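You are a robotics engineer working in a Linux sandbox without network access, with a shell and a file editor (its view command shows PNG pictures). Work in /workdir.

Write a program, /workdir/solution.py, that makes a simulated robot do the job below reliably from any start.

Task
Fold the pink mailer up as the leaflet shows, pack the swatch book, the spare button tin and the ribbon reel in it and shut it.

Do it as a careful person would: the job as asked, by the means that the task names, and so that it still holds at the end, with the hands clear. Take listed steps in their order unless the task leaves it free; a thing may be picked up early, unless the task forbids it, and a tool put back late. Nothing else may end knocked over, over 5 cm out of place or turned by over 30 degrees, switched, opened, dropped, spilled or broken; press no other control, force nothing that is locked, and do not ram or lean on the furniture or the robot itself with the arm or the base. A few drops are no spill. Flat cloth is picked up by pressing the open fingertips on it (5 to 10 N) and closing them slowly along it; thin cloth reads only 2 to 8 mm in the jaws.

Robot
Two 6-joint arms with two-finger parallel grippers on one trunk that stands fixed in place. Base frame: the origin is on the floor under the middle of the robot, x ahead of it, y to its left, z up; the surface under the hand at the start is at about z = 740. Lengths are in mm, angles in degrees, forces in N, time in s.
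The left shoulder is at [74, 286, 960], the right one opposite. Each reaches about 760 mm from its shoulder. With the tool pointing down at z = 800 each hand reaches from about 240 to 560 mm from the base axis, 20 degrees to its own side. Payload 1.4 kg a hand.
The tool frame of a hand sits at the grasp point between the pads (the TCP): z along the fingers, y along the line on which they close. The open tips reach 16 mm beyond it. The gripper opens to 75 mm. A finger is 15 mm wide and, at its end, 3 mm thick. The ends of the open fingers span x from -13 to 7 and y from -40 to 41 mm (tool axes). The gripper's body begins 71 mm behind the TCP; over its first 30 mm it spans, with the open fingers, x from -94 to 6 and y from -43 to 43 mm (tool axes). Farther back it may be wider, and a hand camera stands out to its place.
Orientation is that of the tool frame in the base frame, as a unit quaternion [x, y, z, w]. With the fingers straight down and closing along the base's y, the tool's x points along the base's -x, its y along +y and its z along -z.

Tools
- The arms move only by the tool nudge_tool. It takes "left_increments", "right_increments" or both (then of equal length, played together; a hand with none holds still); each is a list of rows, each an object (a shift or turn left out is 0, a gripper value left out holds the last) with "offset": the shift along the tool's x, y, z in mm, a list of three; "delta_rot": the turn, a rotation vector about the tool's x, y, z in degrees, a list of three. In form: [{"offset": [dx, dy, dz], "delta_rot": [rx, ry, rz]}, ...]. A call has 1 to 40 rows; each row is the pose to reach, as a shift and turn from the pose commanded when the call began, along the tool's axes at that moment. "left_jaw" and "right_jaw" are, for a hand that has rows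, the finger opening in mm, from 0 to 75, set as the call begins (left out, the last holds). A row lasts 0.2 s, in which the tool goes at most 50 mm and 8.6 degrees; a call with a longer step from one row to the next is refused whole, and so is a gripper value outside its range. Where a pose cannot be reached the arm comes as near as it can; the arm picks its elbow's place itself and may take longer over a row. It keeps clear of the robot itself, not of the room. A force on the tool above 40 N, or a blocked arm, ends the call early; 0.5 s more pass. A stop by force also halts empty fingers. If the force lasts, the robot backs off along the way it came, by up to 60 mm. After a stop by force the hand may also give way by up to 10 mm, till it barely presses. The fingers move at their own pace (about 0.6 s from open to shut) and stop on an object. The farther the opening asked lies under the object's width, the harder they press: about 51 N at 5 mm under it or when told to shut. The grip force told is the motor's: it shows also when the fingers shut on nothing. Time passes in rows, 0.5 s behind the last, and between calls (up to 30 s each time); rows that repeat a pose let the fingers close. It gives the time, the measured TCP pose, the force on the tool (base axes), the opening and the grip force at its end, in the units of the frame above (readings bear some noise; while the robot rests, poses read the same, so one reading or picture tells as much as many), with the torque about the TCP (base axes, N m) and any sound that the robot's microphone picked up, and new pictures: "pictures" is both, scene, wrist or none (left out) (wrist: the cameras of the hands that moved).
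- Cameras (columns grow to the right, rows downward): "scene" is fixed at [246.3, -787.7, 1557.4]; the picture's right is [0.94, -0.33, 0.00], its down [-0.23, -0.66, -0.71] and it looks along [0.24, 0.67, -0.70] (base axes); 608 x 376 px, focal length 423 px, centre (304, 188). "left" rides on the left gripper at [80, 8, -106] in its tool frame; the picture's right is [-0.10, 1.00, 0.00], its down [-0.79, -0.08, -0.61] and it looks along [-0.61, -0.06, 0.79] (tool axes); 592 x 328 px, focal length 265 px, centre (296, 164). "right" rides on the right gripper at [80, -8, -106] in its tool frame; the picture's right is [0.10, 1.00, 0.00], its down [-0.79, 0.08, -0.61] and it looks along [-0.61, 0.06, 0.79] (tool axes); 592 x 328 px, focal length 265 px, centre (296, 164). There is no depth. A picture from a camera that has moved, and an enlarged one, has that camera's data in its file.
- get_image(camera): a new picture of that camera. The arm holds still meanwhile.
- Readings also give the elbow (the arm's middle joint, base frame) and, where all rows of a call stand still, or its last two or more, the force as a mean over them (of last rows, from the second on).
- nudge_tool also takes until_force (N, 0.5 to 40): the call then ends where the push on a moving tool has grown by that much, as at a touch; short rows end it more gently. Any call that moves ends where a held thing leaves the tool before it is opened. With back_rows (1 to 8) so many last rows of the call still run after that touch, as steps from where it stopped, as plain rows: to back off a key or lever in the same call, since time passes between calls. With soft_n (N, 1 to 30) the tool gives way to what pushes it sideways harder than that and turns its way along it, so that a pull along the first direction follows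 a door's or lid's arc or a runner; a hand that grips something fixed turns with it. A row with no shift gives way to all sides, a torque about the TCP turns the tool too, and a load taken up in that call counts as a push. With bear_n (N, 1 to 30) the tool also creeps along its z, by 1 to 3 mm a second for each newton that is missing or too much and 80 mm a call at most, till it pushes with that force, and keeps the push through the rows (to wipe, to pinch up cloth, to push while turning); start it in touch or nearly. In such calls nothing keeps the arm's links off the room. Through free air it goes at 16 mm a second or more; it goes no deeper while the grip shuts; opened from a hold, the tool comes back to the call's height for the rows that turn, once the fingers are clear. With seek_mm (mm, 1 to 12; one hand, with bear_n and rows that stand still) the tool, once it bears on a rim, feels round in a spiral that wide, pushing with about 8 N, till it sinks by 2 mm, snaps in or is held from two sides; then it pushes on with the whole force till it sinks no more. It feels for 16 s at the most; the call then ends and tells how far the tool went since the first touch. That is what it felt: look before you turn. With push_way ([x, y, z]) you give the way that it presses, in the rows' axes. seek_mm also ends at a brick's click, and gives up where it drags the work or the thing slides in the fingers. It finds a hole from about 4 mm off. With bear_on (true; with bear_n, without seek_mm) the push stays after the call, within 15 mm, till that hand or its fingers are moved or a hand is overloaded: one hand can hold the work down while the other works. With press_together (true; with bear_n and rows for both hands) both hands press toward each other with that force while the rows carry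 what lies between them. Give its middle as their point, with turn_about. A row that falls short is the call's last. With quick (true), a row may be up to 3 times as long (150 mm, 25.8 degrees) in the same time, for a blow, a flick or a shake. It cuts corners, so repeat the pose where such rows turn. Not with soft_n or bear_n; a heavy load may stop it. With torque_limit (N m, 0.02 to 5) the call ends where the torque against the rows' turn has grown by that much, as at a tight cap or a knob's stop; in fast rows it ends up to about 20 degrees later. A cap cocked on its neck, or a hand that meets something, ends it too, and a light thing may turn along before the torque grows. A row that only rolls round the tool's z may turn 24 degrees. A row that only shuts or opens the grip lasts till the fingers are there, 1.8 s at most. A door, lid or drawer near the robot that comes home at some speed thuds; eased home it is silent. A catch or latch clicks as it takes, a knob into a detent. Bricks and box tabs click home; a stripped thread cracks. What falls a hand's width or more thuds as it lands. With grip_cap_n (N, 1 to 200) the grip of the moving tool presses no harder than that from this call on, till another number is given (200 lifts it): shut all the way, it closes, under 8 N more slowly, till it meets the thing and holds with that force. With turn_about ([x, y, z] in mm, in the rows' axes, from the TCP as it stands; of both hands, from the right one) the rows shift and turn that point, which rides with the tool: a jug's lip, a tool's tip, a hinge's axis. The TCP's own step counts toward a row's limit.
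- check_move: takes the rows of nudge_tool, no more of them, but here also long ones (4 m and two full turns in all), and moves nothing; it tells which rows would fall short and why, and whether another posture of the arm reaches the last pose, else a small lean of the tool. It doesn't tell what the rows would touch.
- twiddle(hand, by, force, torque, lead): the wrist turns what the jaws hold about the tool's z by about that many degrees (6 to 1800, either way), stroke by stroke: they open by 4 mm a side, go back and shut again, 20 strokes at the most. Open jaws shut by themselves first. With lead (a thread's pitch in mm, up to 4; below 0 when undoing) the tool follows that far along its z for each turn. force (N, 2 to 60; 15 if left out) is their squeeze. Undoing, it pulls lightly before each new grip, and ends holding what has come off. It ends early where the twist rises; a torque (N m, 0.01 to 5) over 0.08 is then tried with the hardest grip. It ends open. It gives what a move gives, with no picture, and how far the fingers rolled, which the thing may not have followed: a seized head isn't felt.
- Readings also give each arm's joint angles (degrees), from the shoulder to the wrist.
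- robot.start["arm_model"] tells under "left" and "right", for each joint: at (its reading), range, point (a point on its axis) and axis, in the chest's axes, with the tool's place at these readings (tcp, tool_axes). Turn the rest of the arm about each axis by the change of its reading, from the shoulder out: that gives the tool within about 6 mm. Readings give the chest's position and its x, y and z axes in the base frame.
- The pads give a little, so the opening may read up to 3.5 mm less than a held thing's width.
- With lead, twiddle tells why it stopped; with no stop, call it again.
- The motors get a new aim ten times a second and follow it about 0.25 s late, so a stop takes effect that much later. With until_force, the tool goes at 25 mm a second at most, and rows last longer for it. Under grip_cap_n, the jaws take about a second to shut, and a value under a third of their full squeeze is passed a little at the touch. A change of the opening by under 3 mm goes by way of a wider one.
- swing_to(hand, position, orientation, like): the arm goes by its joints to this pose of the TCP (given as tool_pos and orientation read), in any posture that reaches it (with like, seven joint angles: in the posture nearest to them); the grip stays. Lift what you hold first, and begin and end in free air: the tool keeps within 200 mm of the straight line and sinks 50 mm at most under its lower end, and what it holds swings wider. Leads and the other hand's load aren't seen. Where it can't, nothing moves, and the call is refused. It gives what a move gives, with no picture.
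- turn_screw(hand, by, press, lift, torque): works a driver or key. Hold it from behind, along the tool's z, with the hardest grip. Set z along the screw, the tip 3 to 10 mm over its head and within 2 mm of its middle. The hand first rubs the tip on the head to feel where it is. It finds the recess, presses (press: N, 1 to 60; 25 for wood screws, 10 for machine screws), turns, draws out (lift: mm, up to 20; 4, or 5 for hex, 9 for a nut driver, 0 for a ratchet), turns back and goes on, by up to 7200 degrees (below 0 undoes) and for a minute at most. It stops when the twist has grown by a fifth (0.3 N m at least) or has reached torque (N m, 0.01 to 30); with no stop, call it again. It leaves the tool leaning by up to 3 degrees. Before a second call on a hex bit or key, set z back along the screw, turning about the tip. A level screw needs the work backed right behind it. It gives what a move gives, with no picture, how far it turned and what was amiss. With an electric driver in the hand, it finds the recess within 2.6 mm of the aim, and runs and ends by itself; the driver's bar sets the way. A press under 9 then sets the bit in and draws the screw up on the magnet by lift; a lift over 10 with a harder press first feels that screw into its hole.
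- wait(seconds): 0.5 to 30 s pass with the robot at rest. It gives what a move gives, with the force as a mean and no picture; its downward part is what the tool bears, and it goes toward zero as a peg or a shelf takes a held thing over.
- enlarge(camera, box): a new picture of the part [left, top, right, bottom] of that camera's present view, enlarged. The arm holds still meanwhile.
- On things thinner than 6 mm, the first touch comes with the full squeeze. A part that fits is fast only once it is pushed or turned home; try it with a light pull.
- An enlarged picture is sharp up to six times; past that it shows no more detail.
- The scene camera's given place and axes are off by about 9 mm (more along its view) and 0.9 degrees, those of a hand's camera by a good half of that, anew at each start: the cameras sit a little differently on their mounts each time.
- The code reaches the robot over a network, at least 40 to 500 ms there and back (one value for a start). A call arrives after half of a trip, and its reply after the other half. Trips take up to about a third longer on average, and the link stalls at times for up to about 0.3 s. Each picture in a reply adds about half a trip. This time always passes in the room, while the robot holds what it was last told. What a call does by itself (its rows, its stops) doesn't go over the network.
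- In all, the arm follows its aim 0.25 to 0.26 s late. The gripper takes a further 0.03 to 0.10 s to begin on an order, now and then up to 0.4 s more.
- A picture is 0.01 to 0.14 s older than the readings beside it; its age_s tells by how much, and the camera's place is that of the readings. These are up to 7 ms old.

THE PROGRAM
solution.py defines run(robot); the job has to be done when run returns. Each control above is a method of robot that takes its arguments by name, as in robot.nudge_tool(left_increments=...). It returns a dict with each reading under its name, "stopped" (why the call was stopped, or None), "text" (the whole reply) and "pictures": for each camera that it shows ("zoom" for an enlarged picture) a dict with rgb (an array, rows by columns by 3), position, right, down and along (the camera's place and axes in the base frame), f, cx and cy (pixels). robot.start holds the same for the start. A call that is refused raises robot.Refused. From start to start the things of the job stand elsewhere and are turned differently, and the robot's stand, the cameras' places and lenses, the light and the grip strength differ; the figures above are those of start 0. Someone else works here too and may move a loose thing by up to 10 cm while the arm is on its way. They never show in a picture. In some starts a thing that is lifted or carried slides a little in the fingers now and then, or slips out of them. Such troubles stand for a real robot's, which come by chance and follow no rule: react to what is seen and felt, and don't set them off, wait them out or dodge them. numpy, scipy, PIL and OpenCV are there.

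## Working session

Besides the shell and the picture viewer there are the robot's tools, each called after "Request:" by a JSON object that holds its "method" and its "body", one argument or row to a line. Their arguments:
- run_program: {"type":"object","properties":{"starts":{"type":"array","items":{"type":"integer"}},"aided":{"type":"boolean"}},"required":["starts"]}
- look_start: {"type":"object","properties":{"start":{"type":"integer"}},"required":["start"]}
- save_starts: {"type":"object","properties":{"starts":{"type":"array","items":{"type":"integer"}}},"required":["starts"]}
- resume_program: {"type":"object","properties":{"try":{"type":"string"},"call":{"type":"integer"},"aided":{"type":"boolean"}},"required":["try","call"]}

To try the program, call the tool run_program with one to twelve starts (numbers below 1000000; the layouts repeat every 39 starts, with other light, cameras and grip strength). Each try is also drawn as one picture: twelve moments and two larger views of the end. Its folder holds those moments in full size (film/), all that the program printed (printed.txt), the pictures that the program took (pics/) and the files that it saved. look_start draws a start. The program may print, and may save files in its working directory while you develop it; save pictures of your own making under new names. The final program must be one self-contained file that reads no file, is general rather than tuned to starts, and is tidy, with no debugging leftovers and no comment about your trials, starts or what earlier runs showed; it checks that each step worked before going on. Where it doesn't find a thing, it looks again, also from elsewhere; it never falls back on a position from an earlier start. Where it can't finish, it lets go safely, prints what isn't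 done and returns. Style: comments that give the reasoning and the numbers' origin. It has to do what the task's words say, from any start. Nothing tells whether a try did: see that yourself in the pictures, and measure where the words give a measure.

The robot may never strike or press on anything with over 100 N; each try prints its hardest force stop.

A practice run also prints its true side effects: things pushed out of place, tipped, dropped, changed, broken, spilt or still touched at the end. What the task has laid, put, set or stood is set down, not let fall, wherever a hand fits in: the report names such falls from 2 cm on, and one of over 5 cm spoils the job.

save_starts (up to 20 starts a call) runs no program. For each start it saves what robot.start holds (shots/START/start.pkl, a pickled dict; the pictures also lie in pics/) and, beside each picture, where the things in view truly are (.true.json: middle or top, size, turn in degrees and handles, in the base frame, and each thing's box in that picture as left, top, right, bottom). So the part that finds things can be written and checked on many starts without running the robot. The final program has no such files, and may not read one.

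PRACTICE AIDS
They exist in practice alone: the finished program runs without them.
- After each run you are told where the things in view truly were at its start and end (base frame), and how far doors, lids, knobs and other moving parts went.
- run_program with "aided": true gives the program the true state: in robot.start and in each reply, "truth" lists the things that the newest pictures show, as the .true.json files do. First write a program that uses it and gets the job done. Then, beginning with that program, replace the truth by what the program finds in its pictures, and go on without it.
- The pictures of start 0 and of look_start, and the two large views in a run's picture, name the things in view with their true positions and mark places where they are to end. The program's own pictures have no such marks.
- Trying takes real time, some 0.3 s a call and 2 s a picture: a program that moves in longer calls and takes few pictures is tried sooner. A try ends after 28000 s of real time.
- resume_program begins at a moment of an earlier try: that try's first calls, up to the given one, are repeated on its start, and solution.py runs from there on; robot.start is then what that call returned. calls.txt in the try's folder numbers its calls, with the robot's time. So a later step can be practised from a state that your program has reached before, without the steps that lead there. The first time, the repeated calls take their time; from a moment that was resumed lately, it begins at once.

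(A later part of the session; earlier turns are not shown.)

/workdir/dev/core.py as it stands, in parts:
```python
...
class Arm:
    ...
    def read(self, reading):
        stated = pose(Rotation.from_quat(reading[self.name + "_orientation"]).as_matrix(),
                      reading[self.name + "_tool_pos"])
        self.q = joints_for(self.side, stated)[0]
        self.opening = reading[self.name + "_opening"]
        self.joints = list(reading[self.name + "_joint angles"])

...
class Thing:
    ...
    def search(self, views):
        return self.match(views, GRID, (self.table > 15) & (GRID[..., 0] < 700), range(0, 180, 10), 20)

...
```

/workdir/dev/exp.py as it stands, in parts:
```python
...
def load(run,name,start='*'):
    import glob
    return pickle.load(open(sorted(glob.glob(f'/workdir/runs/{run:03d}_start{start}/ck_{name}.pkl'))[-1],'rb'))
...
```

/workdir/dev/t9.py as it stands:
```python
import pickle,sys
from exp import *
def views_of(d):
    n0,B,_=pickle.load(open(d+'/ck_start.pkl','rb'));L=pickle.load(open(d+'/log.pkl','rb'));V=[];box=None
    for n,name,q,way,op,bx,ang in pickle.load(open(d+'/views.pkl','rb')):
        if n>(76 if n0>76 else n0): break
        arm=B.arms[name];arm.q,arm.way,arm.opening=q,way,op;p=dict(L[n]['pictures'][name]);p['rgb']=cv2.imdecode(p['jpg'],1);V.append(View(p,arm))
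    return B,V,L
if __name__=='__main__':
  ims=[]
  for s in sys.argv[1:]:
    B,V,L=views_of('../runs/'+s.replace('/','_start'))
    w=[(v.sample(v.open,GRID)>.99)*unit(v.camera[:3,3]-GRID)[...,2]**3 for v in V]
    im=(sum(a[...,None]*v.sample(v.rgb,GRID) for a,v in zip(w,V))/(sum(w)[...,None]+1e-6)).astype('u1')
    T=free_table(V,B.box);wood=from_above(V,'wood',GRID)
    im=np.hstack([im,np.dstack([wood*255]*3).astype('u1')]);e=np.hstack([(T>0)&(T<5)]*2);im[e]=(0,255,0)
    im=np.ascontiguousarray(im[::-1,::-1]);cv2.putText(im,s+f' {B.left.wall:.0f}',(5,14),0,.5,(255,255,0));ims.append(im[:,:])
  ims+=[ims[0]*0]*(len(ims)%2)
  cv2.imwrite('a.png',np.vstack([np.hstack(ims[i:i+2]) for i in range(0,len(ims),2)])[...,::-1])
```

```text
truly, at the start (base frame, mm): pink mailer middle [400.0, 16.0, 741.0], turned -104.0 degrees; swatch book middle [383.0, 391.0, 748.0], turned 45.0 degrees; pink mailer inside top [404.0, 15.0, 743.0], turned -104.0 degrees; spare button tin middle [329.0, -287.0, 748.0], turned -170.0 degrees; ribbon reel middle [558.0, -221.0, 748.0], turned -163.0 degrees; pink mailer right inner wall middle [350.0, -187.0, 741.0], turned to 0.0 degrees (shut 90.0, open 0.0); pink mailer right wall top middle [359.0, -149.0, 741.0], turned to 0.0 degrees (shut 90.0, open 0.0); pink mailer left front ear middle [339.0, 150.0, 741.0], turned to -0.0 degrees (shut 90.0, open 0.0); pink mailer right outer wall middle [369.0, -110.0, 741.0], turned to -0.0 degrees (shut 90.0, open 0.0); pink mailer left outer wall middle [431.0, 142.0, 741.0], turned to -0.0 degrees (shut 90.0, open 0.0); pink mailer left wall top middle [441.0, 181.0, 741.0], turned to 0.0 degrees (shut 90.0, open 0.0); pink mailer left inner wall middle [450.0, 219.0, 741.0], turned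 to 0.0 degrees (shut 90.0, open 0.0); pink mailer right back ear middle [461.0, -118.0, 741.0], turned to 0.0 degrees (shut 90.0, open 0.0); pink mailer right front ear middle [284.0, -74.0, 741.0], turned to -0.0 degrees (shut 90.0, open 0.0); pink mailer front wall middle [310.0, 39.0, 741.0], turned to -0.0 degrees (shut 90.0, open 0.0); pink mailer left back ear middle [517.0, 106.0, 741.0], turned to 0.0 degrees (shut 90.0, open 0.0)
truly, at the end (base frame, mm): pink mailer middle [369.0, -40.0, 741.0], turned -50.0 degrees; pink mailer right front ear middle [402.0, -129.0, 777.0], turned to 89.5 degrees (shut 90.0, open 0.0); pink mailer right wall top middle [427.0, -109.0, 815.0], turned to 80.5 degrees (shut 90.0, open 0.0); pink mailer right outer wall middle [429.0, -112.0, 778.0], turned to 89.7 degrees (shut 90.0, open 0.0); pink mailer right inner wall middle [424.0, -106.0, 780.0], turned to 98.9 degrees (shut 90.0, open 0.0); pink mailer right lid wing middle [422.0, -100.0, 785.0], turned to 94.3 degrees (shut 90.0, open 0.0); pink mailer front wall middle [325.0, -76.0, 778.0], turned to 89.3 degrees (shut 90.0, open 0.0); pink mailer tuck flap middle [328.0, -74.0, 777.0], turned to 88.3 degrees (shut 90.0, open 0.0); pink mailer lid middle [369.0, -40.0, 812.0], turned to 91.4 degrees (shut 90.0, open 0.0); pink mailer left wall top middle [312.0, 30.0, 815.0], turned to 81.4 degrees (shut 90.0, open 0.0); pink mailer left outer wall middle [310.0, 32.0, 778.0], turned to 89.7 degrees (shut 90.0, open 0.0); pink mailer left inner wall middle [314.0, 27.0, 780.0], turned to 98.0 degrees (shut 90.0, open 0.0); pink mailer left lid wing middle [320.0, 23.0, 785.0], turned to 94.2 degrees (shut 90.0, open 0.0); pink mailer back wall middle [412.0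, -4.0, 778.0], turned to 91.0 degrees (shut 90.0, open 0.0)
truly, parts that move: pink mailer right inner wall turns from 90 (shut) to 0 (open) degrees: 0 at the start, 0 to 108.2 on the way, 98.9 at the end; pink mailer right wall top turns from 90 (shut) to 0 (open) degrees: 0 at the start, -0.1 to 92.1 on the way, 80.5 at the end; pink mailer left front ear turns from 90 (shut) to 0 (open) degrees: -0 at the start, -30.1 to 170.5 on the way, 89.5 at the end; pink mailer right outer wall turns from 90 (shut) to 0 (open) degrees: -0 at the start, -0.4 to 90.4 on the way, 89.7 at the end; pink mailer left outer wall turns from 90 (shut) to 0 (open) degrees: -0 at the start, -0.2 to 90.4 on the way, 89.7 at the end; pink mailer left wall top turns from 90 (shut) to 0 (open) degrees: 0 at the start, -0.1 to 96.1 on the way, 81.4 at the end; pink mailer left inner wall turns from 90 (shut) to 0 (open) degrees: 0 at the start, 0 to 110 on the way, 98 at the end; pink mailer right back ear turns from 90 (shut) to 0 (open) degrees: 0 at the start, -31.1 to 172 on the way, 89.5 at the end
reached shut

start 56: the program ran to its end; ended at 1225 s after 576 calls; force stops 0; side effects: none; picture: runs/074_start56/film.png
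truly, at the start (base frame, mm): pink mailer middle [442.0, 132.0, 741.0], turned -78.0 degrees; swatch book middle [348.0, 433.0, 748.0], turned 154.0 degrees; pink mailer inside top [446.0, 132.0, 743.0], turned -78.0 degrees; spare button tin middle [393.0, -122.0, 748.0], turned -169.0 degrees; ribbon reel middle [376.0, -256.0, 748.0], turned -157.0 degrees; pink mailer right front ear middle [377.0, 0.0, 741.0], turned to -0.0 degrees (shut 90.0, open 0.0); pink mailer right inner wall middle [486.0, -73.0, 741.0], turned to 0.0 degrees (shut 90.0, open 0.0); pink mailer right wall top middle [478.0, -35.0, 741.0], turned to 0.0 degrees (shut 90.0, open 0.0); pink mailer left front ear middle [329.0, 225.0, 741.0], turned to -0.0 degrees (shut 90.0, open 0.0); pink mailer right outer wall middle [469.0, 4.0, 741.0], turned to -0.0 degrees (shut 90.0, open 0.0); pink mailer front wall middle [352.0, 112.0, 741.0], turned to -0.0 degrees (shut 90.0, open 0.0); pink mailer left outer wall middle [416.0, 259.0, 741.0], turned to -0.0 degrees (shut 90.0, open 0.0); pink mailer left wall top middle [407.0, 298.0, 741.0], turned to 0.0 degrees (shut 90.0, open 0.0); pink mailer left inner wall middle [399.0, 336.0, 741.0], turned to 0.0 degrees (shut 90.0, open 0.0); pink mailer right back ear middle [556.0, 38.0, 741.0], turned to 0.0 degrees (shut 90.0, open 0.0); pink mailer left back ear middle [508.0, 263.0, 741.0], turned to 0.0 degrees (shut 90.0, open 0.0)
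truly, at the end (base frame, mm): pink mailer right front ear middle [388.0, -127.0, 777.0], turned to 89.5 degrees (shut 90.0, open 0.0); pink mailer right wall top middle [413.0, -107.0, 815.0], turned to 80.5 degrees (shut 90.0, open 0.0); pink mailer right outer wall middle [415.0, -109.0, 778.0], turned to 89.7 degrees (shut 90.0, open 0.0); pink mailer right inner wall middle [410.0, -104.0, 780.0], turned to 98.8 degrees (shut 90.0, open 0.0); pink mailer right lid wing middle [408.0, -98.0, 785.0], turned to 93.2 degrees (shut 90.0, open 0.0); pink mailer front wall middle [311.0, -74.0, 778.0], turned to 89.3 degrees (shut 90.0, open 0.0); pink mailer tuck flap middle [313.0, -72.0, 777.0], turned to 88.3 degrees (shut 90.0, open 0.0); pink mailer lid middle [355.0, -37.0, 812.0], turned to 91.4 degrees (shut 90.0, open 0.0); pink mailer left wall top middle [297.0, 32.0, 815.0], turned to 79.6 degrees (shut 90.0, open 0.0); pink mailer left outer wall middle [295.0, 34.0, 778.0], turned to 89.7 degrees (shut 90.0, open 0.0); pink mailer left inner wall middle [299.0, 29.0, 780.0], turned to 99.7 degrees (shut 90.0, open 0.0); pink mailer back wall middle [398.0, -2.0, 778.0], turned to 91.0 degrees (shut 90.0, open 0.0)
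truly, parts that move: pink mailer right front ear turns from 90 (shut) to 0 (open) degrees: -0 at the start, -40.7 to 172 on the way, 89.5 at the end; pink mailer right inner wall turns from 90 (shut) to 0 (open) degrees: 0 at the start, 0 to 110.2 on the way, 98.8 at the end; pink mailer right wall top turns from 90 (shut) to 0 (open) degrees: 0 at the start, 0 to 91.6 on the way, 80.5 at the end; pink mailer left front ear turns from 90 (shut) to 0 (open) degrees: -0 at the start, -40.7 to 170.3 on the way, 89.5 at the end; pink mailer right outer wall turns from 90 (shut) to 0 (open) degrees: -0 at the start, -0.4 to 90.4 on the way, 89.7 at the end; pink mailer front wall turns from 90 (shut) to 0 (open) degrees: -0 at the start, -0 to 150.7 on the way, 89.3 at the end; pink mailer left outer wall turns from 90 (shut) to 0 (open) degrees: -0 at the start, -0 to 90.4 on the way, 89.7 at the end; pink mailer left wall top turns from 90 (shut) to 0 (open) degrees: 0 at the start, -0.1 to 89.1 on the way, 79.6 at the end
reached shut

start 58: the program ran to its end; ended at 1100 s after 558 calls; force stops 0; side effects: none; picture: runs/074_start58/film.png
truly, at the start (base frame, mm): pink mailer middle [451.0, 152.0, 741.0], turned -51.0 degrees; swatch book middle [427.0, 470.0, 748.0], turned 175.0 degrees; pink mailer inside top [454.0, 154.0, 743.0], turned -51.0 degrees; spare button tin middle [423.0, -271.0, 748.0], turned 20.0 degrees; ribbon reel middle [437.0, -350.0, 748.0], turned -91.0 degrees; pink mailer left front ear middle [307.0, 183.0, 741.0], turned to -0.0 degrees (shut 90.0, open 0.0); pink mailer left outer wall middle [369.0, 253.0, 741.0], turned to -0.0 degrees (shut 90.0, open 0.0); pink mailer left wall top middle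 [344.0, 284.0, 741.0], turned to 0.0 degrees (shut 90.0, open 0.0); pink mailer left inner wall middle [320.0, 314.0, 741.0], turned to 0.0 degrees (shut 90.0, open 0.0); pink mailer front wall middle [379.0, 93.0, 741.0], turned to 0.0 degrees (shut 90.0, open 0.0); pink mailer left back ear middle [450.0, 299.0, 741.0], turned to 0.0 degrees (shut 90.0, open 0.0); pink mailer back wall middle [523.0, 210.0, 741.0], turned to -0.0 degrees (shut 90.0, open 0.0); pink mailer right front ear middle [452.0, 4.0, 741.0], turned to -0.0 degrees (shut 90.0, open 0.0); pink mailer left lid wing middle [525.0, 352.0, 741.0], turned to 0.0 degrees (shut 90.0, open 0.0); pink mailer right outer wall middle [533.0, 50.0, 741.0], turned to -0.0 degrees (shut 90.0, open 0.0); pink mailer lid middle [594.0, 267.0, 741.0], turned to -0.0 degrees (shut 90.0, open 0.0)
truly, at the end (base frame, mm): pink mailer right wall top middle [418.0, -111.0, 815.0], turned to 80.4 degrees (shut 90.0, open 0.0); pink mailer right outer wall middle [420.0, -114.0, 778.0], turned to 89.7 degrees (shut 90.0, open 0.0); pink mailer right inner wall middle [416.0, -108.0, 780.0], turned to 99.0 degrees (shut 90.0, open 0.0); pink mailer right lid wing middle [414.0, -103.0, 785.0], turned to 92.3 degrees (shut 90.0, open 0.0); pink mailer front wall middle [317.0, -76.0, 778.0], turned to 89.3 degrees (shut 90.0, open 0.0); pink mailer tuck flap middle [320.0, -74.0, 777.0], turned to 88.3 degrees (shut 90.0, open 0.0); pink mailer lid middle [362.0, -40.0, 812.0], turned to 91.4 degrees (shut 90.0, open 0.0); pink mailer left wall top middle [306.0, 30.0, 815.0], turned to 79.9 degrees (shut 90.0, open 0.0); pink mailer left outer wall middle [304.0, 33.0, 778.0], turned to 89.7 degrees (shut 90.0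, open 0.0); pink mailer left inner wall middle [308.0, 27.0, 780.0], turned to 99.5 degrees (shut 90.0, open 0.0); pink mailer left lid wing middle [313.0, 24.0, 785.0], turned to 92.2 degrees (shut 90.0, open 0.0); pink mailer back wall middle [405.0, -6.0, 778.0], turned to 91.0 degrees (shut 90.0, open 0.0); leaflet middle [729.0, -233.0, 873.0], turned -80.0 degrees
truly, parts that move: pink mailer left front ear turns from 90 (shut) to 0 (open) degrees: -0 at the start, -36.4 to 172 on the way, 89.5 at the end; pink mailer left outer wall turns from 90 (shut) to 0 (open) degrees: -0 at the start, -0.1 to 90.3 on the way, 89.7 at the end; pink mailer left wall top turns from 90 (shut) to 0 (open) degrees: 0 at the start, 0 to 91.6 on the way, 79.9 at the end; pink mailer left inner wall turns from 90 (shut) to 0 (open) degrees: 0 at the start, 0 to 110 on the way, 99.5 at the end; pink mailer front wall turns from 90 (shut) to 0 (open) degrees: 0 at the start, 0 to 149.6 on the way, 89.3 at the end; pink mailer left back ear turns from 90 (shut) to 0 (open) degrees: 0 at the start, -28.5 to 172 on the way, 89.5 at the end; pink mailer back wall turns from 90 (shut) to 0 (open) degrees: -0 at the start, -0 to 147.5 on the way, 91 at the end; pink mailer right front ear turns from 90 (shut) to 0 (open) degrees: -0 at the start, -36.4 to 171.7 on the way, 89.5 at the end
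reached shut

start 74: the program ran to its end; ended at 833 s after 428 calls; force stops 0; side effects: none; picture: runs/074_start74/film.png
truly, at the start (base frame, mm): pink mailer middle [366.0, 128.0, 741.0], turned -72.0 degrees; swatch book middle [508.0, 424.0, 748.0], turned 176.0 degrees; pink mailer inside top [369.0, 129.0, 743.0], turned -72.0 degrees; spare button tin middle [504.0, -158.0, 748.0], turned -114.0 degrees; ribbon reel middle [373.0, -211.0, 748.0], turned 100.0 degrees; pink mailer right front ear middle [315.0, -10.0, 741.0], turned to -0.0 degrees (shut 90.0, open 0.0); pink mailer left outer wall middle [325.0, 251.0, 741.0], turned to -0.0 degrees (shut 90.0, open 0.0); pink mailer left wall top middle [312.0, 289.0, 741.0], turned to 0.0 degrees (shut 90.0, open 0.0); pink mailer left front ear middle [242.0, 208.0, 741.0], turned to -0.0 degrees (shut 90.0, open 0.0); pink mailer right outer wall middle [406.0, 4.0, 741.0], turned to -0.0 degrees (shut 90.0, open 0.0); pink mailer right wall top middle [419.0, -33.0, 741.0], turned to 0.0 degrees (shut 90.0, open 0.0); pink mailer left inner wall middle [300.0, 326.0, 741.0], turned to 0.0 degrees (shut 90.0, open 0.0); pink mailer front wall middle [278.0, 99.0, 741.0], turned to -0.0 degrees (shut 90.0, open 0.0); pink mailer right inner wall middle [431.0, -71.0, 741.0], turned to 0.0 degrees (shut 90.0, open 0.0); pink mailer left back ear middle [416.0, 266.0, 741.0], turned to 0.0 degrees (shut 90.0, open 0.0); pink mailer back wall middle [454.0, 157.0, 741.0], turned to -0.0 degrees (shut 90.0, open 0.0)
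truly, at the end (base frame, mm): pink mailer middle [389.0, 4.0, 741.0], turned -88.0 degrees; swatch book middle [312.0, 524.0, 748.0], turned 135.0 degrees; pink mailer inside top [393.0, 4.0, 743.0], turned -88.0 degrees; spare button tin middle [325.0, -357.0, 748.0], turned -114.0 degrees; ribbon reel middle [323.0, -440.0, 748.0], turned 95.0 degrees; pink mailer right front ear middle [357.0, -88.0, 779.0], turned to 87.7 degrees (shut 90.0, open 0.0); pink mailer right lid wing middle [472.0, -102.0, 867.0], turned to 0.0 degrees (shut 90.0, open 0.0); pink mailer front wall middle [329.0, 2.0, 777.0], turned to 83.5 degrees (shut 90.0, open 0.0); pink mailer right back ear middle [431.0, -84.0, 781.0], turned to 89.6 degrees (shut 90.0, open 0.0); pink mailer lid middle [469.0, 7.0, 867.0], turned to 0.6 degrees (shut 90.0, open 0.0); pink mailer right outer wall middle [394.0, -126.0, 742.0], turned to 0.3 degrees (shut 90.0, open 0.0); pink mailer tuck flap middle [484.0, 7.0, 954.0], turned to -0.0 degrees (shut 90.0, open 0.0); pink mailer back wall middle [453.0, 6.0, 778.0], turned to 79.4 degrees (shut 90.0, open 0.0); pink mailer right inner wall middle [396.0, -205.0, 742.0], turned to -0.1 degrees (shut 90.0, open 0.0); pink mailer left front ear middle [351.0, 96.0, 779.0], turned to 82.1 degrees (shut 90.0, open 0.0); pink mailer left inner wall middle [386.0, 124.0, 813.0], turned to 7.3 degrees (shut 90.0, open 0.0)
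truly, parts that move: pink mailer right front ear turns from 90 (shut) to 0 (open) degrees: -0 at the start, -30.3 to 170.8 on the way, 87.7 at the end; pink mailer left outer wall turns from 90 (shut) to 0 (open) degrees: -0 at the start, -0 to 90.3 on the way, 36.9 at the end; pink mailer left wall top turns from 90 (shut) to 0 (open) degrees: 0 at the start, -0.1 to 159.8 on the way, 96.3 at the end; pink mailer left front ear turns from 90 (shut) to 0 (open) degrees: -0 at the start, -30.3 to 172 on the way, 82.1 at the end; pink mailer right outer wall turns from 90 (shut) to 0 (open) degrees: -0 at the start, -0 to 0.4 on the way, 0.3 at the end; pink mailer right wall top turns from 90 (shut) to 0 (open) degrees: 0 at the start, -0.1 to 0 on the way, -0 at the end; pink mailer left inner wall turns from 90 (shut) to 0 (open) degrees: 0 at the start, -42.9 to 116.6 on the way, 7.3 at the end; pink mailer front wall turns from 90 (shut) to 0 (open) degrees: -0 at the start, -0 to 148.1 on the way, 83.5 at the end
TROUBLE the tabs of the left wall did not lock
reached C
```

```bash
cd /workdir; cat dev/pk.py dev/t11.py dev/t8.py; tail -5 runs/074_start69/log.txt | cut -c1-200; ls runs/074_start69 runs/074_start69/pics | head -60
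```

```text
# pk.py out-scale cols run/start:idx[:cam] ... -> dev/a.png
import sys,pickle,cv2
from show import *
a=sys.argv[1:];sc=float(a[0]);cols=int(a[1]);ims=[];names=[]
for x in a[2:]:
    r,i,*c=x.split(':');L=pickle.load(open(rundir(r)+'/log.pkl','rb'));c=c[0] if c else ''
    for i in range(int(i.split('-')[0]),int(i.split('-')[-1])+1):
        for k,p in (L.get(i,{}).get('pictures') or {}).items():
            if k.startswith(c): ims.append(Image.fromarray(p['rgb'] if p['rgb'] is not None else cv2.imdecode(p['jpg'],1)));names.append(f'{r} {i} {k}')
grid(ims,names,'/workdir/dev/a.png',cols,sc);print(len(names))
from t9 import *
import multiprocessing as mp,glob
def one(d):
    try: B,V,L=views_of(d)
    except Exception as e: return ''
    V=V[:36];tr={}
    for n in range(0,76):
        for x in L.get(n,{}).get('truth') or []: tr.setdefault(x['name'],x)
    out=d[8:]
    for t in make_things(B.table):
        P=apply(B.G,tr[t.name]['centre']);p,s=t.search(V);out+=f' | {s:.2f} {np.hypot(*(p[:2,3]-P[:2])):.0f}'
        W=V[:6] if P[1]>0 else V[6:12];o=[]
        for k in range(1,7):
            p,s=t.search(W[:k])
            if s>.55: break
        out+=f' ({k} {s:.2f} {np.hypot(*(p[:2,3]-P[:2])):.0f})'
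    return out
with mp.Pool(2) as p: print('\n'.join(p.map(one,sorted(glob.glob('../runs/072_*')+glob.glob('../runs/068_*')),1)))
import pickle,sys
from exp import *
rows=[]
for x in sys.argv[1:]:
    s,n=x.split(':');n=int(n);d='../runs/'+s.replace('/','_start')
    n0,B,_=pickle.load(open(d+'/ck_start.pkl','rb'));L=pickle.load(open(d+'/log.pkl','rb'));T=make_things(B.table)[0]
    _,name,q,way,op,box,ang=[v for v in pickle.load(open(d+'/views.pkl','rb')) if v[0]==n][0]
    arm=B.arms[name];arm.q,arm.way,arm.opening=q,way,op;tr={x['name']:x for x in L[n]['truth']}[T.name]
    P=B.G@lying(*tr['centre'][:2],tr['yaw']);p=dict(L[n]['pictures'][name]);p['rgb']=cv2.imdecode(p['jpg'],1);V=View(p,arm)
    span=np.arange(-90.,91);grid=np.stack(np.meshgrid(span+P[0,3],span+P[1,3],740,indexing='ij'),-1)[:,:,0]
    g3=lambda a:np.dstack([a*255]*3)
    ims=[V.sample(V.rgb,grid+16*EZ),g3(from_above([V],'dark',grid+16*EZ)),g3(from_above([V],'dark',grid)),g3(from_above([V],'wood',grid+16*EZ)),g3((look_up(B.table,grid)>-4)*1.)]
    for im in ims: im[np.abs(T.gap(grid,P))<.6]=(0,255,0)
    rows.append(np.hstack(ims))
cv2.imwrite('a.png',np.vstack(rows)[...,::-1].astype('u1'))
[83] l -352,189,259 off 1,-1,0 F -0.0,0.2,-0.1 o75 
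[84] l -352,189,259 off 1,-1,0 F -0.1,0.1,-0.2 o75 
[85] r 162,-423,187 off 1,1,-1 F -0.3,0.1,0.5 o75 
[86] r 161,-424,255 off 0,-0,-3 F -0.2,0.3,2.0 o75 
[87] r 162,-424,255 off 0,-1,-3 F -0.2,0.4,2.0 o75 
runs/074_start69:
calls.txt
film
film.png
log.pkl
log.txt
looks.pkl
pics
printed.txt
solution.py
stops.pkl
views.pkl

runs/074_start69/pics:
000_left.json
000_left.png
000_right.json
000_right.png
000_scene.json
000_scene.png
005_left.json
005_left.png
007_left.json
007_left.png
010_left.json
010_left.png
012_left.json
012_left.png
015_left.json
015_left.png
017_left.json
017_left.png
019_right.json
019_right.png
022_right.json
022_right.png
025_right.json
025_right.png
027_right.json
027_right.png
030_right.json
030_right.png
032_right.json
032_right.png
035_left.json
035_left.png
037_left.json
037_left.png
040_left.json
040_left.png
043_left.json
043_left.png
045_left.json
045_left.png
048_left.json
048_left.png
050_left.json
050_left.png
053_left.json
053_left.png
```

```bash
cd /workdir; awk '/CKPT drawnL/{f=1} f' runs/074_start74/log.txt | cut -c1-170 | head -120
```

```text
CKPT drawnL 316
[317] l -223,-23,24 off -0,-1,0 F -0.3,-0.4,0.2 o0 
[318] l -161,-23,111 off 1,-2,-0 F 0.1,-0.3,0.7 o0 
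[319] l -182,-20,90 off 4,-2,2 F 0.1,-0.0,-0.1 o68 
[320] l -118,-20,109 off 2,-1,2 F 0.7,-0.2,-0.8 o68 
[321] l -86,-22,97 off 4,-2,1 F 0.5,0.0,-1.9 o68 
[322] l -79,-24,71 off 5,-2,-1 F -1.5,0.2,-2.0 o68 
   SEE 323: box 385 1 741 -90.0 0 Louter=90 Ltop=63 LfrontE=90 Linner=38 LbackE=90 Lwing=2
[324] l -80,-24,61 off -1,-2,-1 F -0.2,0.3,-2.6 o68 
[325] l -67,-25,54 off -2,-3,-2 F -0.1,0.1,-2.0 o68 
[326] l -67,-24,44 off 0,-2,1 F -0.0,0.1,-2.2 o56 
[327] l -73,-24,31 off -1,-2,-0 F 0.4,0.1,-2.2 o46 
[328] l -77,-24,23 off -1,-2,-1 F 0.0,-0.1,-1.5 o37 
[329] l -81,-24,19 off -0,-2,0 F 0.2,0.5,-1.7 o28 
[330] l -86,-24,18 off -0,-2,-1 F 0.0,-0.1,0.6 o18 
[331] l -91,-23,18 off -0,-1,-1 F -0.1,-0.3,0.9 o9 
   SEE 332: box 385 0 741 -90.0 0 Ltop=68 Linner=112 back=82 Lwing=1
[333] l -92,-24,17 off -1,-2,-2 F -2.8,-0.3,1.0 o9 
[334] l -95,-29,5 off -2,-6,-8 F -3.9,-1.0,-0.2 o14 
   SEE 335: box 385 1 742 -90.0 0
[336] l -91,-27,6 off 4,2,1 F -0.7,0.1,-0.2 o13 
[337] l -82,-25,13 off -1,-3,-3 F -0.9,-0.3,1.4 o28 
[338] l -88,-25,13 off -2,-3,-3 F 0.1,-0.5,1.9 o21 
[339] l -91,-25,13 off -0,-3,-3 F -0.3,-0.5,2.1 o9 
   SEE 340: box 385 1 741 -90.0 0 Ltop=64 Linner=115
[341] l -93,-27,12 off -3,-5,-4 F -4.5,-0.4,2.4 o10 
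[342] l -96,-30,3 off -0,-4,-5 F -5.0,-0.4,-5.0 o13 
   SEE 343: box 385 1 741 -90.0 0 Ltop=65 Linner=114
[344] l -91,-26,5 off 5,3,2 F -0.9,-0.1,-0.2 o13 
[345] l -83,-26,18 off -2,-4,-4 F -0.3,0.4,0.6 o28 
[346] l -87,-25,20 off -1,-3,-2 F 0.2,-0.1,0.8 o18 
[350] l -92,-25,19 off -1,-3,-3 F -0.1,-0.2,1.4 o9 
   SEE 351: box 385 1 742 -90.0 0 Ltop=64 Linner=116
[352] l -92,-25,20 off -2,-3,-2 F -2.8,0.0,1.1 o9 
[353] l -95,-30,8 off -2,-7,-7 F -3.5,-0.4,-1.4 o13 
   SEE 354: box 385 1 741 -90.0 0
[355] l -92,-29,9 off 4,1,1 F -0.7,0.2,-0.4 o13 
[356] l -82,-25,14 off -1,-3,-2 F -0.2,0.2,-0.1 o28 
[357] l -87,-23,14 off -1,-1,-2 F 0.2,-0.3,0.8 o18 
[358] l -91,-23,14 off -1,-1,-2 F -0.1,-0.4,1.6 o9 
   SEE 359: box 385 1 741 -90.0 0 Ltop=63 Linner=117 back=81
[360] l -94,-25,13 off -4,-3,-3 F -5.6,-0.3,1.7 o10 
[361] l -97,-29,3 off 3,2,-4 F -6.2,-0.8,-7.8 o13 
   SEE 362: box 384 2 741 -89.0 0 Ltop=65 Linner=115 back=82
[363] l -94,-26,5 off 3,3,2 F -0.4,0.1,-0.8 o12 
[364] l -94,-26,5 off 4,2,2 F -0.6,0.2,-0.9 o24 
[365] l -89,-23,103 off 1,-1,-2 F -0.5,0.0,0.9 o24 
[366] l -224,-23,22 off -1,-1,-1 F 0.3,0.1,-0.3 o0 
[367] l -159,-24,114 off 3,-2,3 F 0.1,0.5,0.2 o0 
[368] l -182,-20,92 off 4,-2,4 F 0.7,0.5,-0.9 o68 
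[369] l -116,-22,109 off 4,-3,2 F -0.5,-0.3,0.4 o68 
[370] l -87,-26,93 off 3,-5,-3 F 0.1,0.1,0.3 o68 
[371] l -94,-27,67 off -9,-5,-4 F 0.6,0.1,-1.5 o68 
   SEE 372: box 384 2 741 -89.0 0 Louter=44 Ltop=44 LfrontE=89 Linner=75 LbackE=83 back=80
[373] l -96,-27,62 off -17,-5,1 F 2.4,0.6,-5.2 o68 
[374] l -97,-28,59 off -32,-6,3 F 4.6,0.5,-7.3 o69 
[375] l -110,-28,49 off -43,-6,6 F 6.6,0.6,-10.0 o56 
[376] l -113,-28,48 off -41,-6,17 F 6.6,2.7,-17.4 o47 
[377] l -111,-28,46 off -34,-6,22 F 6.0,4.0,-21.0 o40 
[378] l -112,-27,45 off -31,-5,26 F 5.9,5.1,-23.7 o39 
[379] l -112,-27,46 off -26,-5,27 F 5.5,5.4,-24.2 o39 
[380] l -113,-27,46 off -22,-5,27 F 5.2,5.6,-24.4 o39 
   SEE 381: box 385 2 741 -89.0 0 Louter=29 Ltop=160 LfrontE=81 Linner=-43 front=89 LbackE=90 back=82
[382] l -113,-27,46 off -23,-5,27 F 2.2,5.3,-23.8 o39 
[383] l -115,-29,42 off -22,-6,29 F 1.5,6.0,-30.7 o39 
   SEE 384: box 385 2 741 -89.0 0 Louter=28 LfrontE=80 front=88 LbackE=89 back=81
[385] l -116,-26,47 off -1,3,6 F 0.3,0.5,-4.1 o38 
[386] l -113,-27,46 off -32,-5,30 F 5.6,5.6,-25.1 o38 
[387] l -113,-27,46 off -27,-5,30 F 5.6,5.9,-25.1 o38 
[388] l -113,-27,46 off -23,-5,30 F 5.3,6.1,-26.1 o38 
   SEE 389: box 385 2 741 -89.0 0 Louter=29 Ltop=158 LfrontE=79 Linner=-41
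[390] l -114,-27,46 off -24,-5,30 F 0.9,6.1,-26.0 o38 
[391] l -118,-31,40 off -22,-5,31 F -0.3,6.3,-35.0 o38 
   SEE 392: box 386 2 741 -89.0 0 Louter=28
[393] l -116,-26,48 off 1,5,7 F 0.2,0.8,-5.3 o38 
[394] l -112,-27,47 off -31,-5,25 F 5.6,4.6,-21.6 o37 
[395] l -113,-26,47 off -27,-4,25 F 5.4,4.7,-21.3 o37 
[396] l -113,-26,47 off -23,-4,25 F 5.1,4.9,-22.4 o38 
   SEE 397: box 386 2 741 -89.0 0 Louter=29 Ltop=156 LfrontE=78 Linner=-40 front=87
[398] l -114,-26,47 off -23,-4,25 F 2.2,4.9,-22.3 o38 
[399] l -116,-28,43 off -22,-5,28 F 1.5,5.6,-29.5 o38 
   SEE 400: box 387 2 741 -89.0 0 Louter=28
[401] l -115,-26,48 off 0,2,5 F 0.2,0.6,-4.5 o37 
[402] l -113,-26,47 off -32,-4,31 F 5.7,5.6,-25.0 o37 
[403] l -113,-26,47 off -27,-4,31 F 5.6,5.8,-24.8 o37 
[404] l -113,-26,47 off -23,-4,31 F 5.3,6.2,-26.3 o37 
   SEE 405: box 387 2 741 -89.0 0 Ltop=157 Linner=-41
[406] l -115,-26,47 off -25,-4,31 F -0.5,6.1,-26.3 o37 
[407] l -118,-30,41 off -18,-0,34 F -2.1,6.3,-38.0 o37 
   SEE 408: box 388 2 741 -89.0 0 Ltop=156 LfrontE=77 Linner=-40
[409] l -116,-25,49 off 2,6,8 F 0.2,0.8,-6.4 o36 
[410] l -116,-25,48 off 2,5,8 F 0.2,0.8,-6.1 o37 
[414] l -85,-23,102 off -1,-1,-3 F -0.1,-0.1,1.2 o36 
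[415] l -218,-60,229 off 1,-0,1 F 0.0,0.1,0.1 o75 
   SEE 418: box 389 4 741 -88.0 0 LfrontE=81 front=88 back=80
   LOOK left [383.2   1.1 -88.2] prior off [ 3.1 -3.8] err [6.9 0.6] 0.1 met 487 0.53 {'outer L': (18, 25)}
TROUBLE the tabs of the left wall did not lock
   SEE 419: box 389 4 741 -88.0 0 Louter=32 Linner=7
[422] l -225,-56,231 off -1,0,2 F 0.5,0.4,-1.3 o75 
[423] l -252,-66,290 off 1,-0,-2 F -0.4,-0.4,1.6 o75 
[424] l -253,-66,290 off 1,0,-2 F -0.3,-0.3,1.3 o75 
[425] r 42,-58,49 off -2,2,2 F -0.2,0.1,-0.9 o2 
[426] r 42,-57,49 off -2,3,2 F -0.4,0.2,-1.6 o17 
[427] r 80,-62,104 off -0,-0,-2 F 0.4,-0.3,0.7 o17 
[428] r 80,-62,148 off -0,-0,-0 F -0.1,-0.0,0.0 o17 
```

```bash
cd /workdir; cat > dev/t13.py <<'EOF'
# roll summary: angles at each SEE between drawnX and the next LOOK
import sys,glob,pickle,re
for d in sorted(sum([glob.glob(f'/workdir/runs/{a}') for a in sys.argv[1:]],[])):
    txt=open(d+'/log.txt').read()
    if 'drawnL' not in txt: continue
    L=pickle.load(open(d+'/log.pkl','rb'))
    for e,w in (('L','left'),('R','right')):
        m=re.search(r'CKPT drawn'+e+r' (\d+)(.*?)LOOK',txt,re.S)
        if not m: continue
        out=[]
        ns=[int(n) for n in re.findall(r'SEE (\d+)',m.group(2))][:-1]
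        for n in ns[:7]:
            T={x['name'].replace('pink mailer ',''):x.get('now') for x in L[n].get('truth') or []}
            g=lambda k:'-' if T.get(k) is None else round(T[k])
            out.append(f"{g(w+' wall top')}/{g(w+' inner wall')}"+(f"(b{g('back wall')} f{g('front wall')})" if n==ns[0] else ''))
        cl=[n-int(m.group(1)) for n in range(int(m.group(1)),ns[-1]+6) if 'click' in L[n].get('heard','')]
        print(d[14:],e,*out,'click@',cl)
EOF
cd dev; python3 t13.py '072_*' '073_*' '074_*'
```

```text
072_start1 L 89/14(b84 f90) 98/63 80/89 71/110 81/99 click@ [23]
072_start1 R 89/14(b- f90) 98/63 81/87 71/109 82/98 click@ [23]
072_start12 L 87/15(b83 f90) 93/70 76/95 74/106 81/99 click@ [20]
072_start12 R 86/16(b- f90) 92/71 76/94 75/105 81/99 click@ [20]
072_start17 L 85/15(b83 f90) 93/70 69/110 72/108 78/102 78/101 78/101 click@ [33]
072_start17 R 86/16(b- f90) 92/71 75/97 74/106 81/99 click@ [23]
072_start21 L 86/14(b83 f90) 94/68 78/92 82/97 click@ [18]
072_start21 R 86/15(b- f91) 93/70 78/92 70/110 81/99 click@ [20]
072_start28 L 84/15(b82 f90) 86/75 78/91 70/110 69/110 68/95 70/102 click@ [53]
072_start28 R 86/15(b- f91) 92/71 78/91 80/100 click@ [19]
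072_start32 L 84/16(b82 f90) 90/73 76/94 69/109 75/105 75/104 75/104 click@ [53]
072_start32 R 85/16(b- f90) 91/72 76/95 81/100 click@ [19]
072_start35 L 84/16(b82 f90) 92/71 74/97 70/110 77/103 77/102 77/102 click@ [30]
072_start38 L 85/15(b83 f90) 95/67 77/93 70/110 78/102 78/101 79/101 click@ [36]
072_start38 R 85/15(b- f90) 94/69 78/93 70/110 81/100 click@ [26]
072_start5 L 85/15(b83 f90) 92/70 77/93 71/109 79/102 79/100 79/100 click@ [30]
072_start5 R 86/15(b- f91) 91/72 78/93 70/110 80/100 click@ [20]
072_start8 L 84/16(b82 f90) 92/72 76/95 69/108 76/105 76/104 76/104 click@ [42]
072_start8 R 86/16(b- f90) 91/71 78/93 69/110 69/110 69/110 69/104 click@ [36]
073_start23 L 85/16(b83 f90) 70/110 78/102 79/102 80/100 click@ [26]
073_start23 R 85/17(b- f90) 69/111 69/110 68/112 78/103 79/102 80/100 click@ [34]
073_start24 L 86/15(b83 f90) 73/107 80/100 80/100 click@ [25]
073_start24 R 86/15(b- f91) 71/109 80/100 80/100 click@ [25]
073_start31 L 74/25(b82 f90) 79/101 81/99 click@ [21]
073_start31 R 86/14(b- f90) 82/99 click@ [17]
074_start40 L 90/12(b85 f91) 74/106 82/99 click@ [21]
074_start40 R 90/14(b- f91) 73/107 82/98 click@ [21]
074_start47 L 86/14(b83 f90) 81/100 click@ [17]
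074_start47 R 86/15(b- f91) 69/110 80/100 click@ [24]
074_start53 L 86/15(b83 f90) 80/101 81/99 click@ [21]
074_start53 R 85/15(b- f91) 72/108 80/100 click@ [18]
074_start56 L 84/15(b82 f90) 70/110 74/106 75/105 78/102 78/102 79/101 click@ [48]
074_start56 R 85/15(b- f90) 70/110 79/101 80/101 81/100 click@ [32]
074_start58 L 86/15(b83 f90) 70/110 78/102 78/102 80/100 click@ [29]
074_start58 R 86/16(b- f90) 71/109 80/100 click@ [18]
074_start66 L 87/14(b84 f90) 70/110 80/100 click@ [24]
074_start66 R 86/15(b- f90) 80/100 click@ [18]
074_start67 L 86/14(b83 f90) 70/110 69/110 69/111 80/100 click@ [26]
074_start67 R 86/16(b- f90) 70/110 80/100 click@ [18]
074_start73 L 85/15(b83 f90) 72/108 80/100 click@ [21]
074_start73 R 85/16(b- f90) 70/110 81/100 click@ [27]
074_start74 L 63/38(b81 f90) 68/112 68/112 64/115 65/114 64/116 64/116 click@ []
074_start76 L 87/15(b84 f90) 71/109 83/97 click@ [18]
074_start76 R 87/14(b- f91) 74/105 82/99 click@ [24]
```

```bash
cd /workdir/dev; python3 pk.py 0.85 2 74/74:323 74/74:332 74/74:343 74/74:362
```

```text
4
```

View /workdir/dev/a.png

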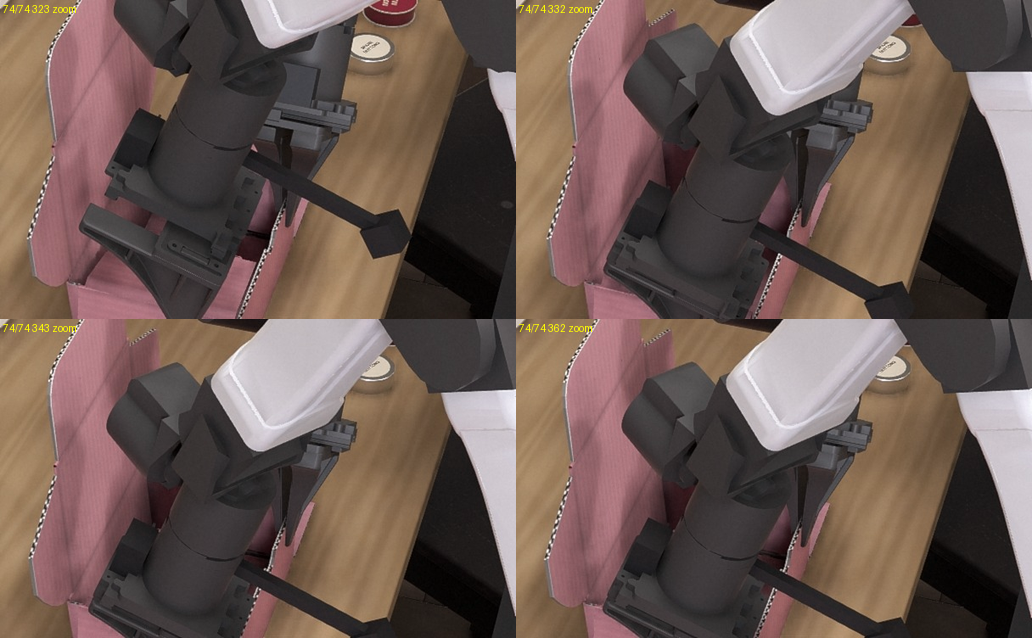

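```bash
cd /workdir; grep -B22 "CKPT drawnL" runs/074_start74/log.txt | cut -c1-170; for d in runs/074_start*; do echo $d $(grep -B14 "CKPT back" $d/log.txt | grep -E "SEE" | head -1 | grep -oE "(back|lid|LbackE)=[-0-9]+") $(grep -B14 "CKPT back" $d/log.txt | grep -B1 "SEE" | head -1 | cut -c6-60) $(grep -B1 -E "CKPT (back|drawnL)" $d/log.txt | grep -oE "\{.*\}"); done
```

```text
[292] l -158,-31,90 off 2,-1,-0 F -0.4,-0.1,1.0 o0 
[293] l -219,-60,228 off 1,-2,-1 F -0.3,-0.2,0.7 o74 
   SEE 296: box 386 3 741 -90.0 0 LfrontE=89
   LOOK left [380.4   0.1 -90. ] prior off [-1.9 -0.6] err [-2.  -0.5] 0.0 met 623 0.78 {'front ear L': (91, 89)}
[297] l -273,-32,10 off 2,-4,-2 F -0.5,0.1,0.8 o0 
[298] r 51,-56,80 off 2,-0,-2 F 0.3,-0.4,1.0 o2 
[299] l -229,-30,6 off -3,-2,-2 F 1.3,-0.5,-0.6 o0 
[300] r 53,-56,50 off 4,-1,0 F -0.6,0.0,0.1 o2 
[301] r 55,-58,47 off 2,2,-0 F -0.2,-0.2,-10.8 o2 
[302] l -171,-22,106 off 0,-1,1 F 1.6,0.3,-0.6 o0 
   SEE 303: box 385 1 742 -90.0 0 Louter=45 Ltop=9 Linner=8 back=62
[304] l -266,-23,42 off 1,-1,-1 F -0.3,-0.3,0.7 o0 
[305] l -270,-35,130 off 0,-0,0 F -0.1,-0.3,-0.1 o0 
[306] l -221,-62,229 off -1,-2,0 F 0.1,0.1,-0.4 o75 
   SEE 309: box 385 1 741 -90.0 0
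   LOOK left [378.6  -2.4 -89.9] prior off [-4.5  1.3] err [-0.7 -0.4] 0.3 met 467 0.81 {'outer L': (20, 18)}
[310] l -126,131,105 off -1,-3,-6 F -0.3,-0.2,0.0 o0 
[311] l -126,49,133 off -1,-0,-2 F 0.0,-0.4,0.0 o0 
[312] l -174,92,129 off 1,-1,-1 F -0.2,-0.6,0.6 o0 
[313] l -220,-58,229 off 0,-1,1 F -0.2,-0.2,0.7 o75 
   SEE 316: box 385 1 742 -90.0 0 back=81 lid=1
   LOOK left [378.6  -2.4 -89.9] prior off [-0.7 -0.4] err [-0.2  0.8] -0.2 met 641 0.81 {'back': (81, 81)}
CKPT drawnL 316
runs/074_start40 LbackE=-29 back=149 lid=1 l -0,-1,39 off 3,-10,4 F 2.3,-0.5,-15.4 o0 {'back': (85, 85)}
runs/074_start44
runs/074_start47 LbackE=-30 back=148 l 0,-1,40 off 2,-10,5 F 1.5,1.5,-13.6 o0 {'back': (83, 84)}
runs/074_start53 LbackE=-31 back=148 l -0,1,39 off 2,-8,4 F 1.9,-0.1,-12.9 o0 {'back': (83, 83)}
runs/074_start56 LbackE=-33 back=148 lid=-2 l -1,2,38 off 1,-7,3 F 1.9,1.1,-13.4 o0 {'back': (82, 82)}
runs/074_start58 LbackE=-28 back=148 lid=0 l 1,-0,40 off 3,-10,5 F 1.6,1.1,-13.4 o0 {'back': (83, 83)}
runs/074_start66 LbackE=-28 back=147 l 0,-0,40 off 2,-10,5 F 1.5,1.0,-11.7 o0 {'back': (84, 84)}
runs/074_start67 LbackE=-24 back=145 lid=2 l 1,12,33 off 3,3,-2 F -0.4,-0.7,-7.5 o0 {'back': (83, 84)}
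runs/074_start69
runs/074_start73 lid=-2 back=148 LbackE=-29 l -2,-0,39 off 0,-10,4 F 2.8,1.3,-14.3 o0 {'back': (83, 83)}
runs/074_start74 LbackE=-27 back=147 lid=-2 l -1,2,37 off 1,-7,2 F 1.4,-1.3,-11.5 o0 {'back': (81, 81)}
runs/074_start76 back=148 lid=0 LbackE=-29 l -1,-1,39 off 1,-10,4 F 2.1,1.8,-12.6 o0 {'back': (84, 84)}
```

```bash
cd /workdir/dev; python3 - <<'EOF'
import pickle
for s in (40,58,76):
    L=pickle.load(open(f'../runs/074_start{s}/log.pkl','rb'))
    last=None;out=[]
    for n in sorted(L):
        T={x['name'].replace('pink mailer ',''):x.get('now') for x in L[n].get('truth') or []}
        v=tuple(None if T.get(k) is None else round(T[k],1) for k in('right wall top','right inner wall','left wall top','left inner wall','back wall'))
        if n>360 and v[0] and v[0]>60 and (last is None or abs(v[0]-last)>.4): out.append((n,v));last=v[0]
    print(s,out)
T=[x for x in L[max(k for k in L if L[k].get('truth'))]['truth']]
for x in T[:3]: print(x)
EOF
```

```text
40 [(372, (90.4, 13.6, 81.8, 97.6, None)), (374, (87.1, 23.3, 81.8, 97.6, None)), (375, (86.0, 28.1, 81.8, 97.6, None)), (376, (98.2, 27.1, 81.8, 97.6, None)), (380, (71.1, 103.7, 81.8, 97.6, None)), (384, (72.9, 107.2, 81.8, 97.6, None)), (387, (82.5, 97.8, 81.8, 97.6, None))]
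58 [(380, (85.6, 16.1, 79.8, 99.5, None)), (382, (80.4, 30.2, 79.8, 99.5, None)), (383, (78.5, 36.2, 79.8, 99.5, None)), (384, (89.7, 37.5, 79.8, 99.5, None)), (385, (90.4, 51.0, 79.8, 99.5, None)), (386, (90.9, 61.6, 79.8, 99.5, None)), (388, (77.0, 92.9, 79.8, 99.5, None)), (389, (71.4, 108.7, 79.8, 99.5, None)), (391, (72.3, 107.8, 79.8, 99.5, None)), (392, (80.4, 99.9, 79.8, 99.5, None))]
76 [(369, (86.9, 14.4, 83.0, 96.4, None)), (371, (81.2, 26.8, 83.0, 96.4, None)), (372, (77.1, 38.0, 83.0, 96.4, None)), (373, (92.5, 35.3, 83.0, 96.4, None)), (374, (94.2, 46.5, 83.0, 96.4, None)), (376, (86.0, 79.1, 83.0, 96.4, None)), (377, (76.7, 92.5, 83.0, 96.4, None)), (378, (77.7, 92.7, 83.0, 96.4, None)), (381, (70.5, 108.5, 83.0, 96.4, None)), (382, (67.7, 112.3, 83.0, 96.4, None)), (383, (69.2, 110.8, 83.0, 96.4, None)), (384, (71.5, 107.5, 83.0, 96.4, None)), (385, (73.9, 105.3, 83.0, 96.4, None)), (386, (75.6, 104.5, 83.0, 96.4, None)), (387, (81.5, 98.8, 83.0, 96.4, None))]
{'name': 'pink mailer', 'centre': [355.0, -35.0, 741.0], 'size': [186.0, 113.0, 3.0], 'yaw': -51.0, 'tilt': 0, 'foot_top_z': [740.0, 743.0]}
{'name': 'swatch book', 'centre': [333.0, -9.0, 751.0], 'size': [85.0, 52.0, 16.0], 'yaw': -140.0, 'tilt': 0, 'foot_top_z': [743.0, 759.0]}
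{'name': 'spare button tin', 'centre': [357.0, -71.0, 751.0], 'size': [46.0, 46.0, 16.0], 'yaw': -55.0, 'tilt': 0, 'foot_top_z': [743.0, 759.0]}
```

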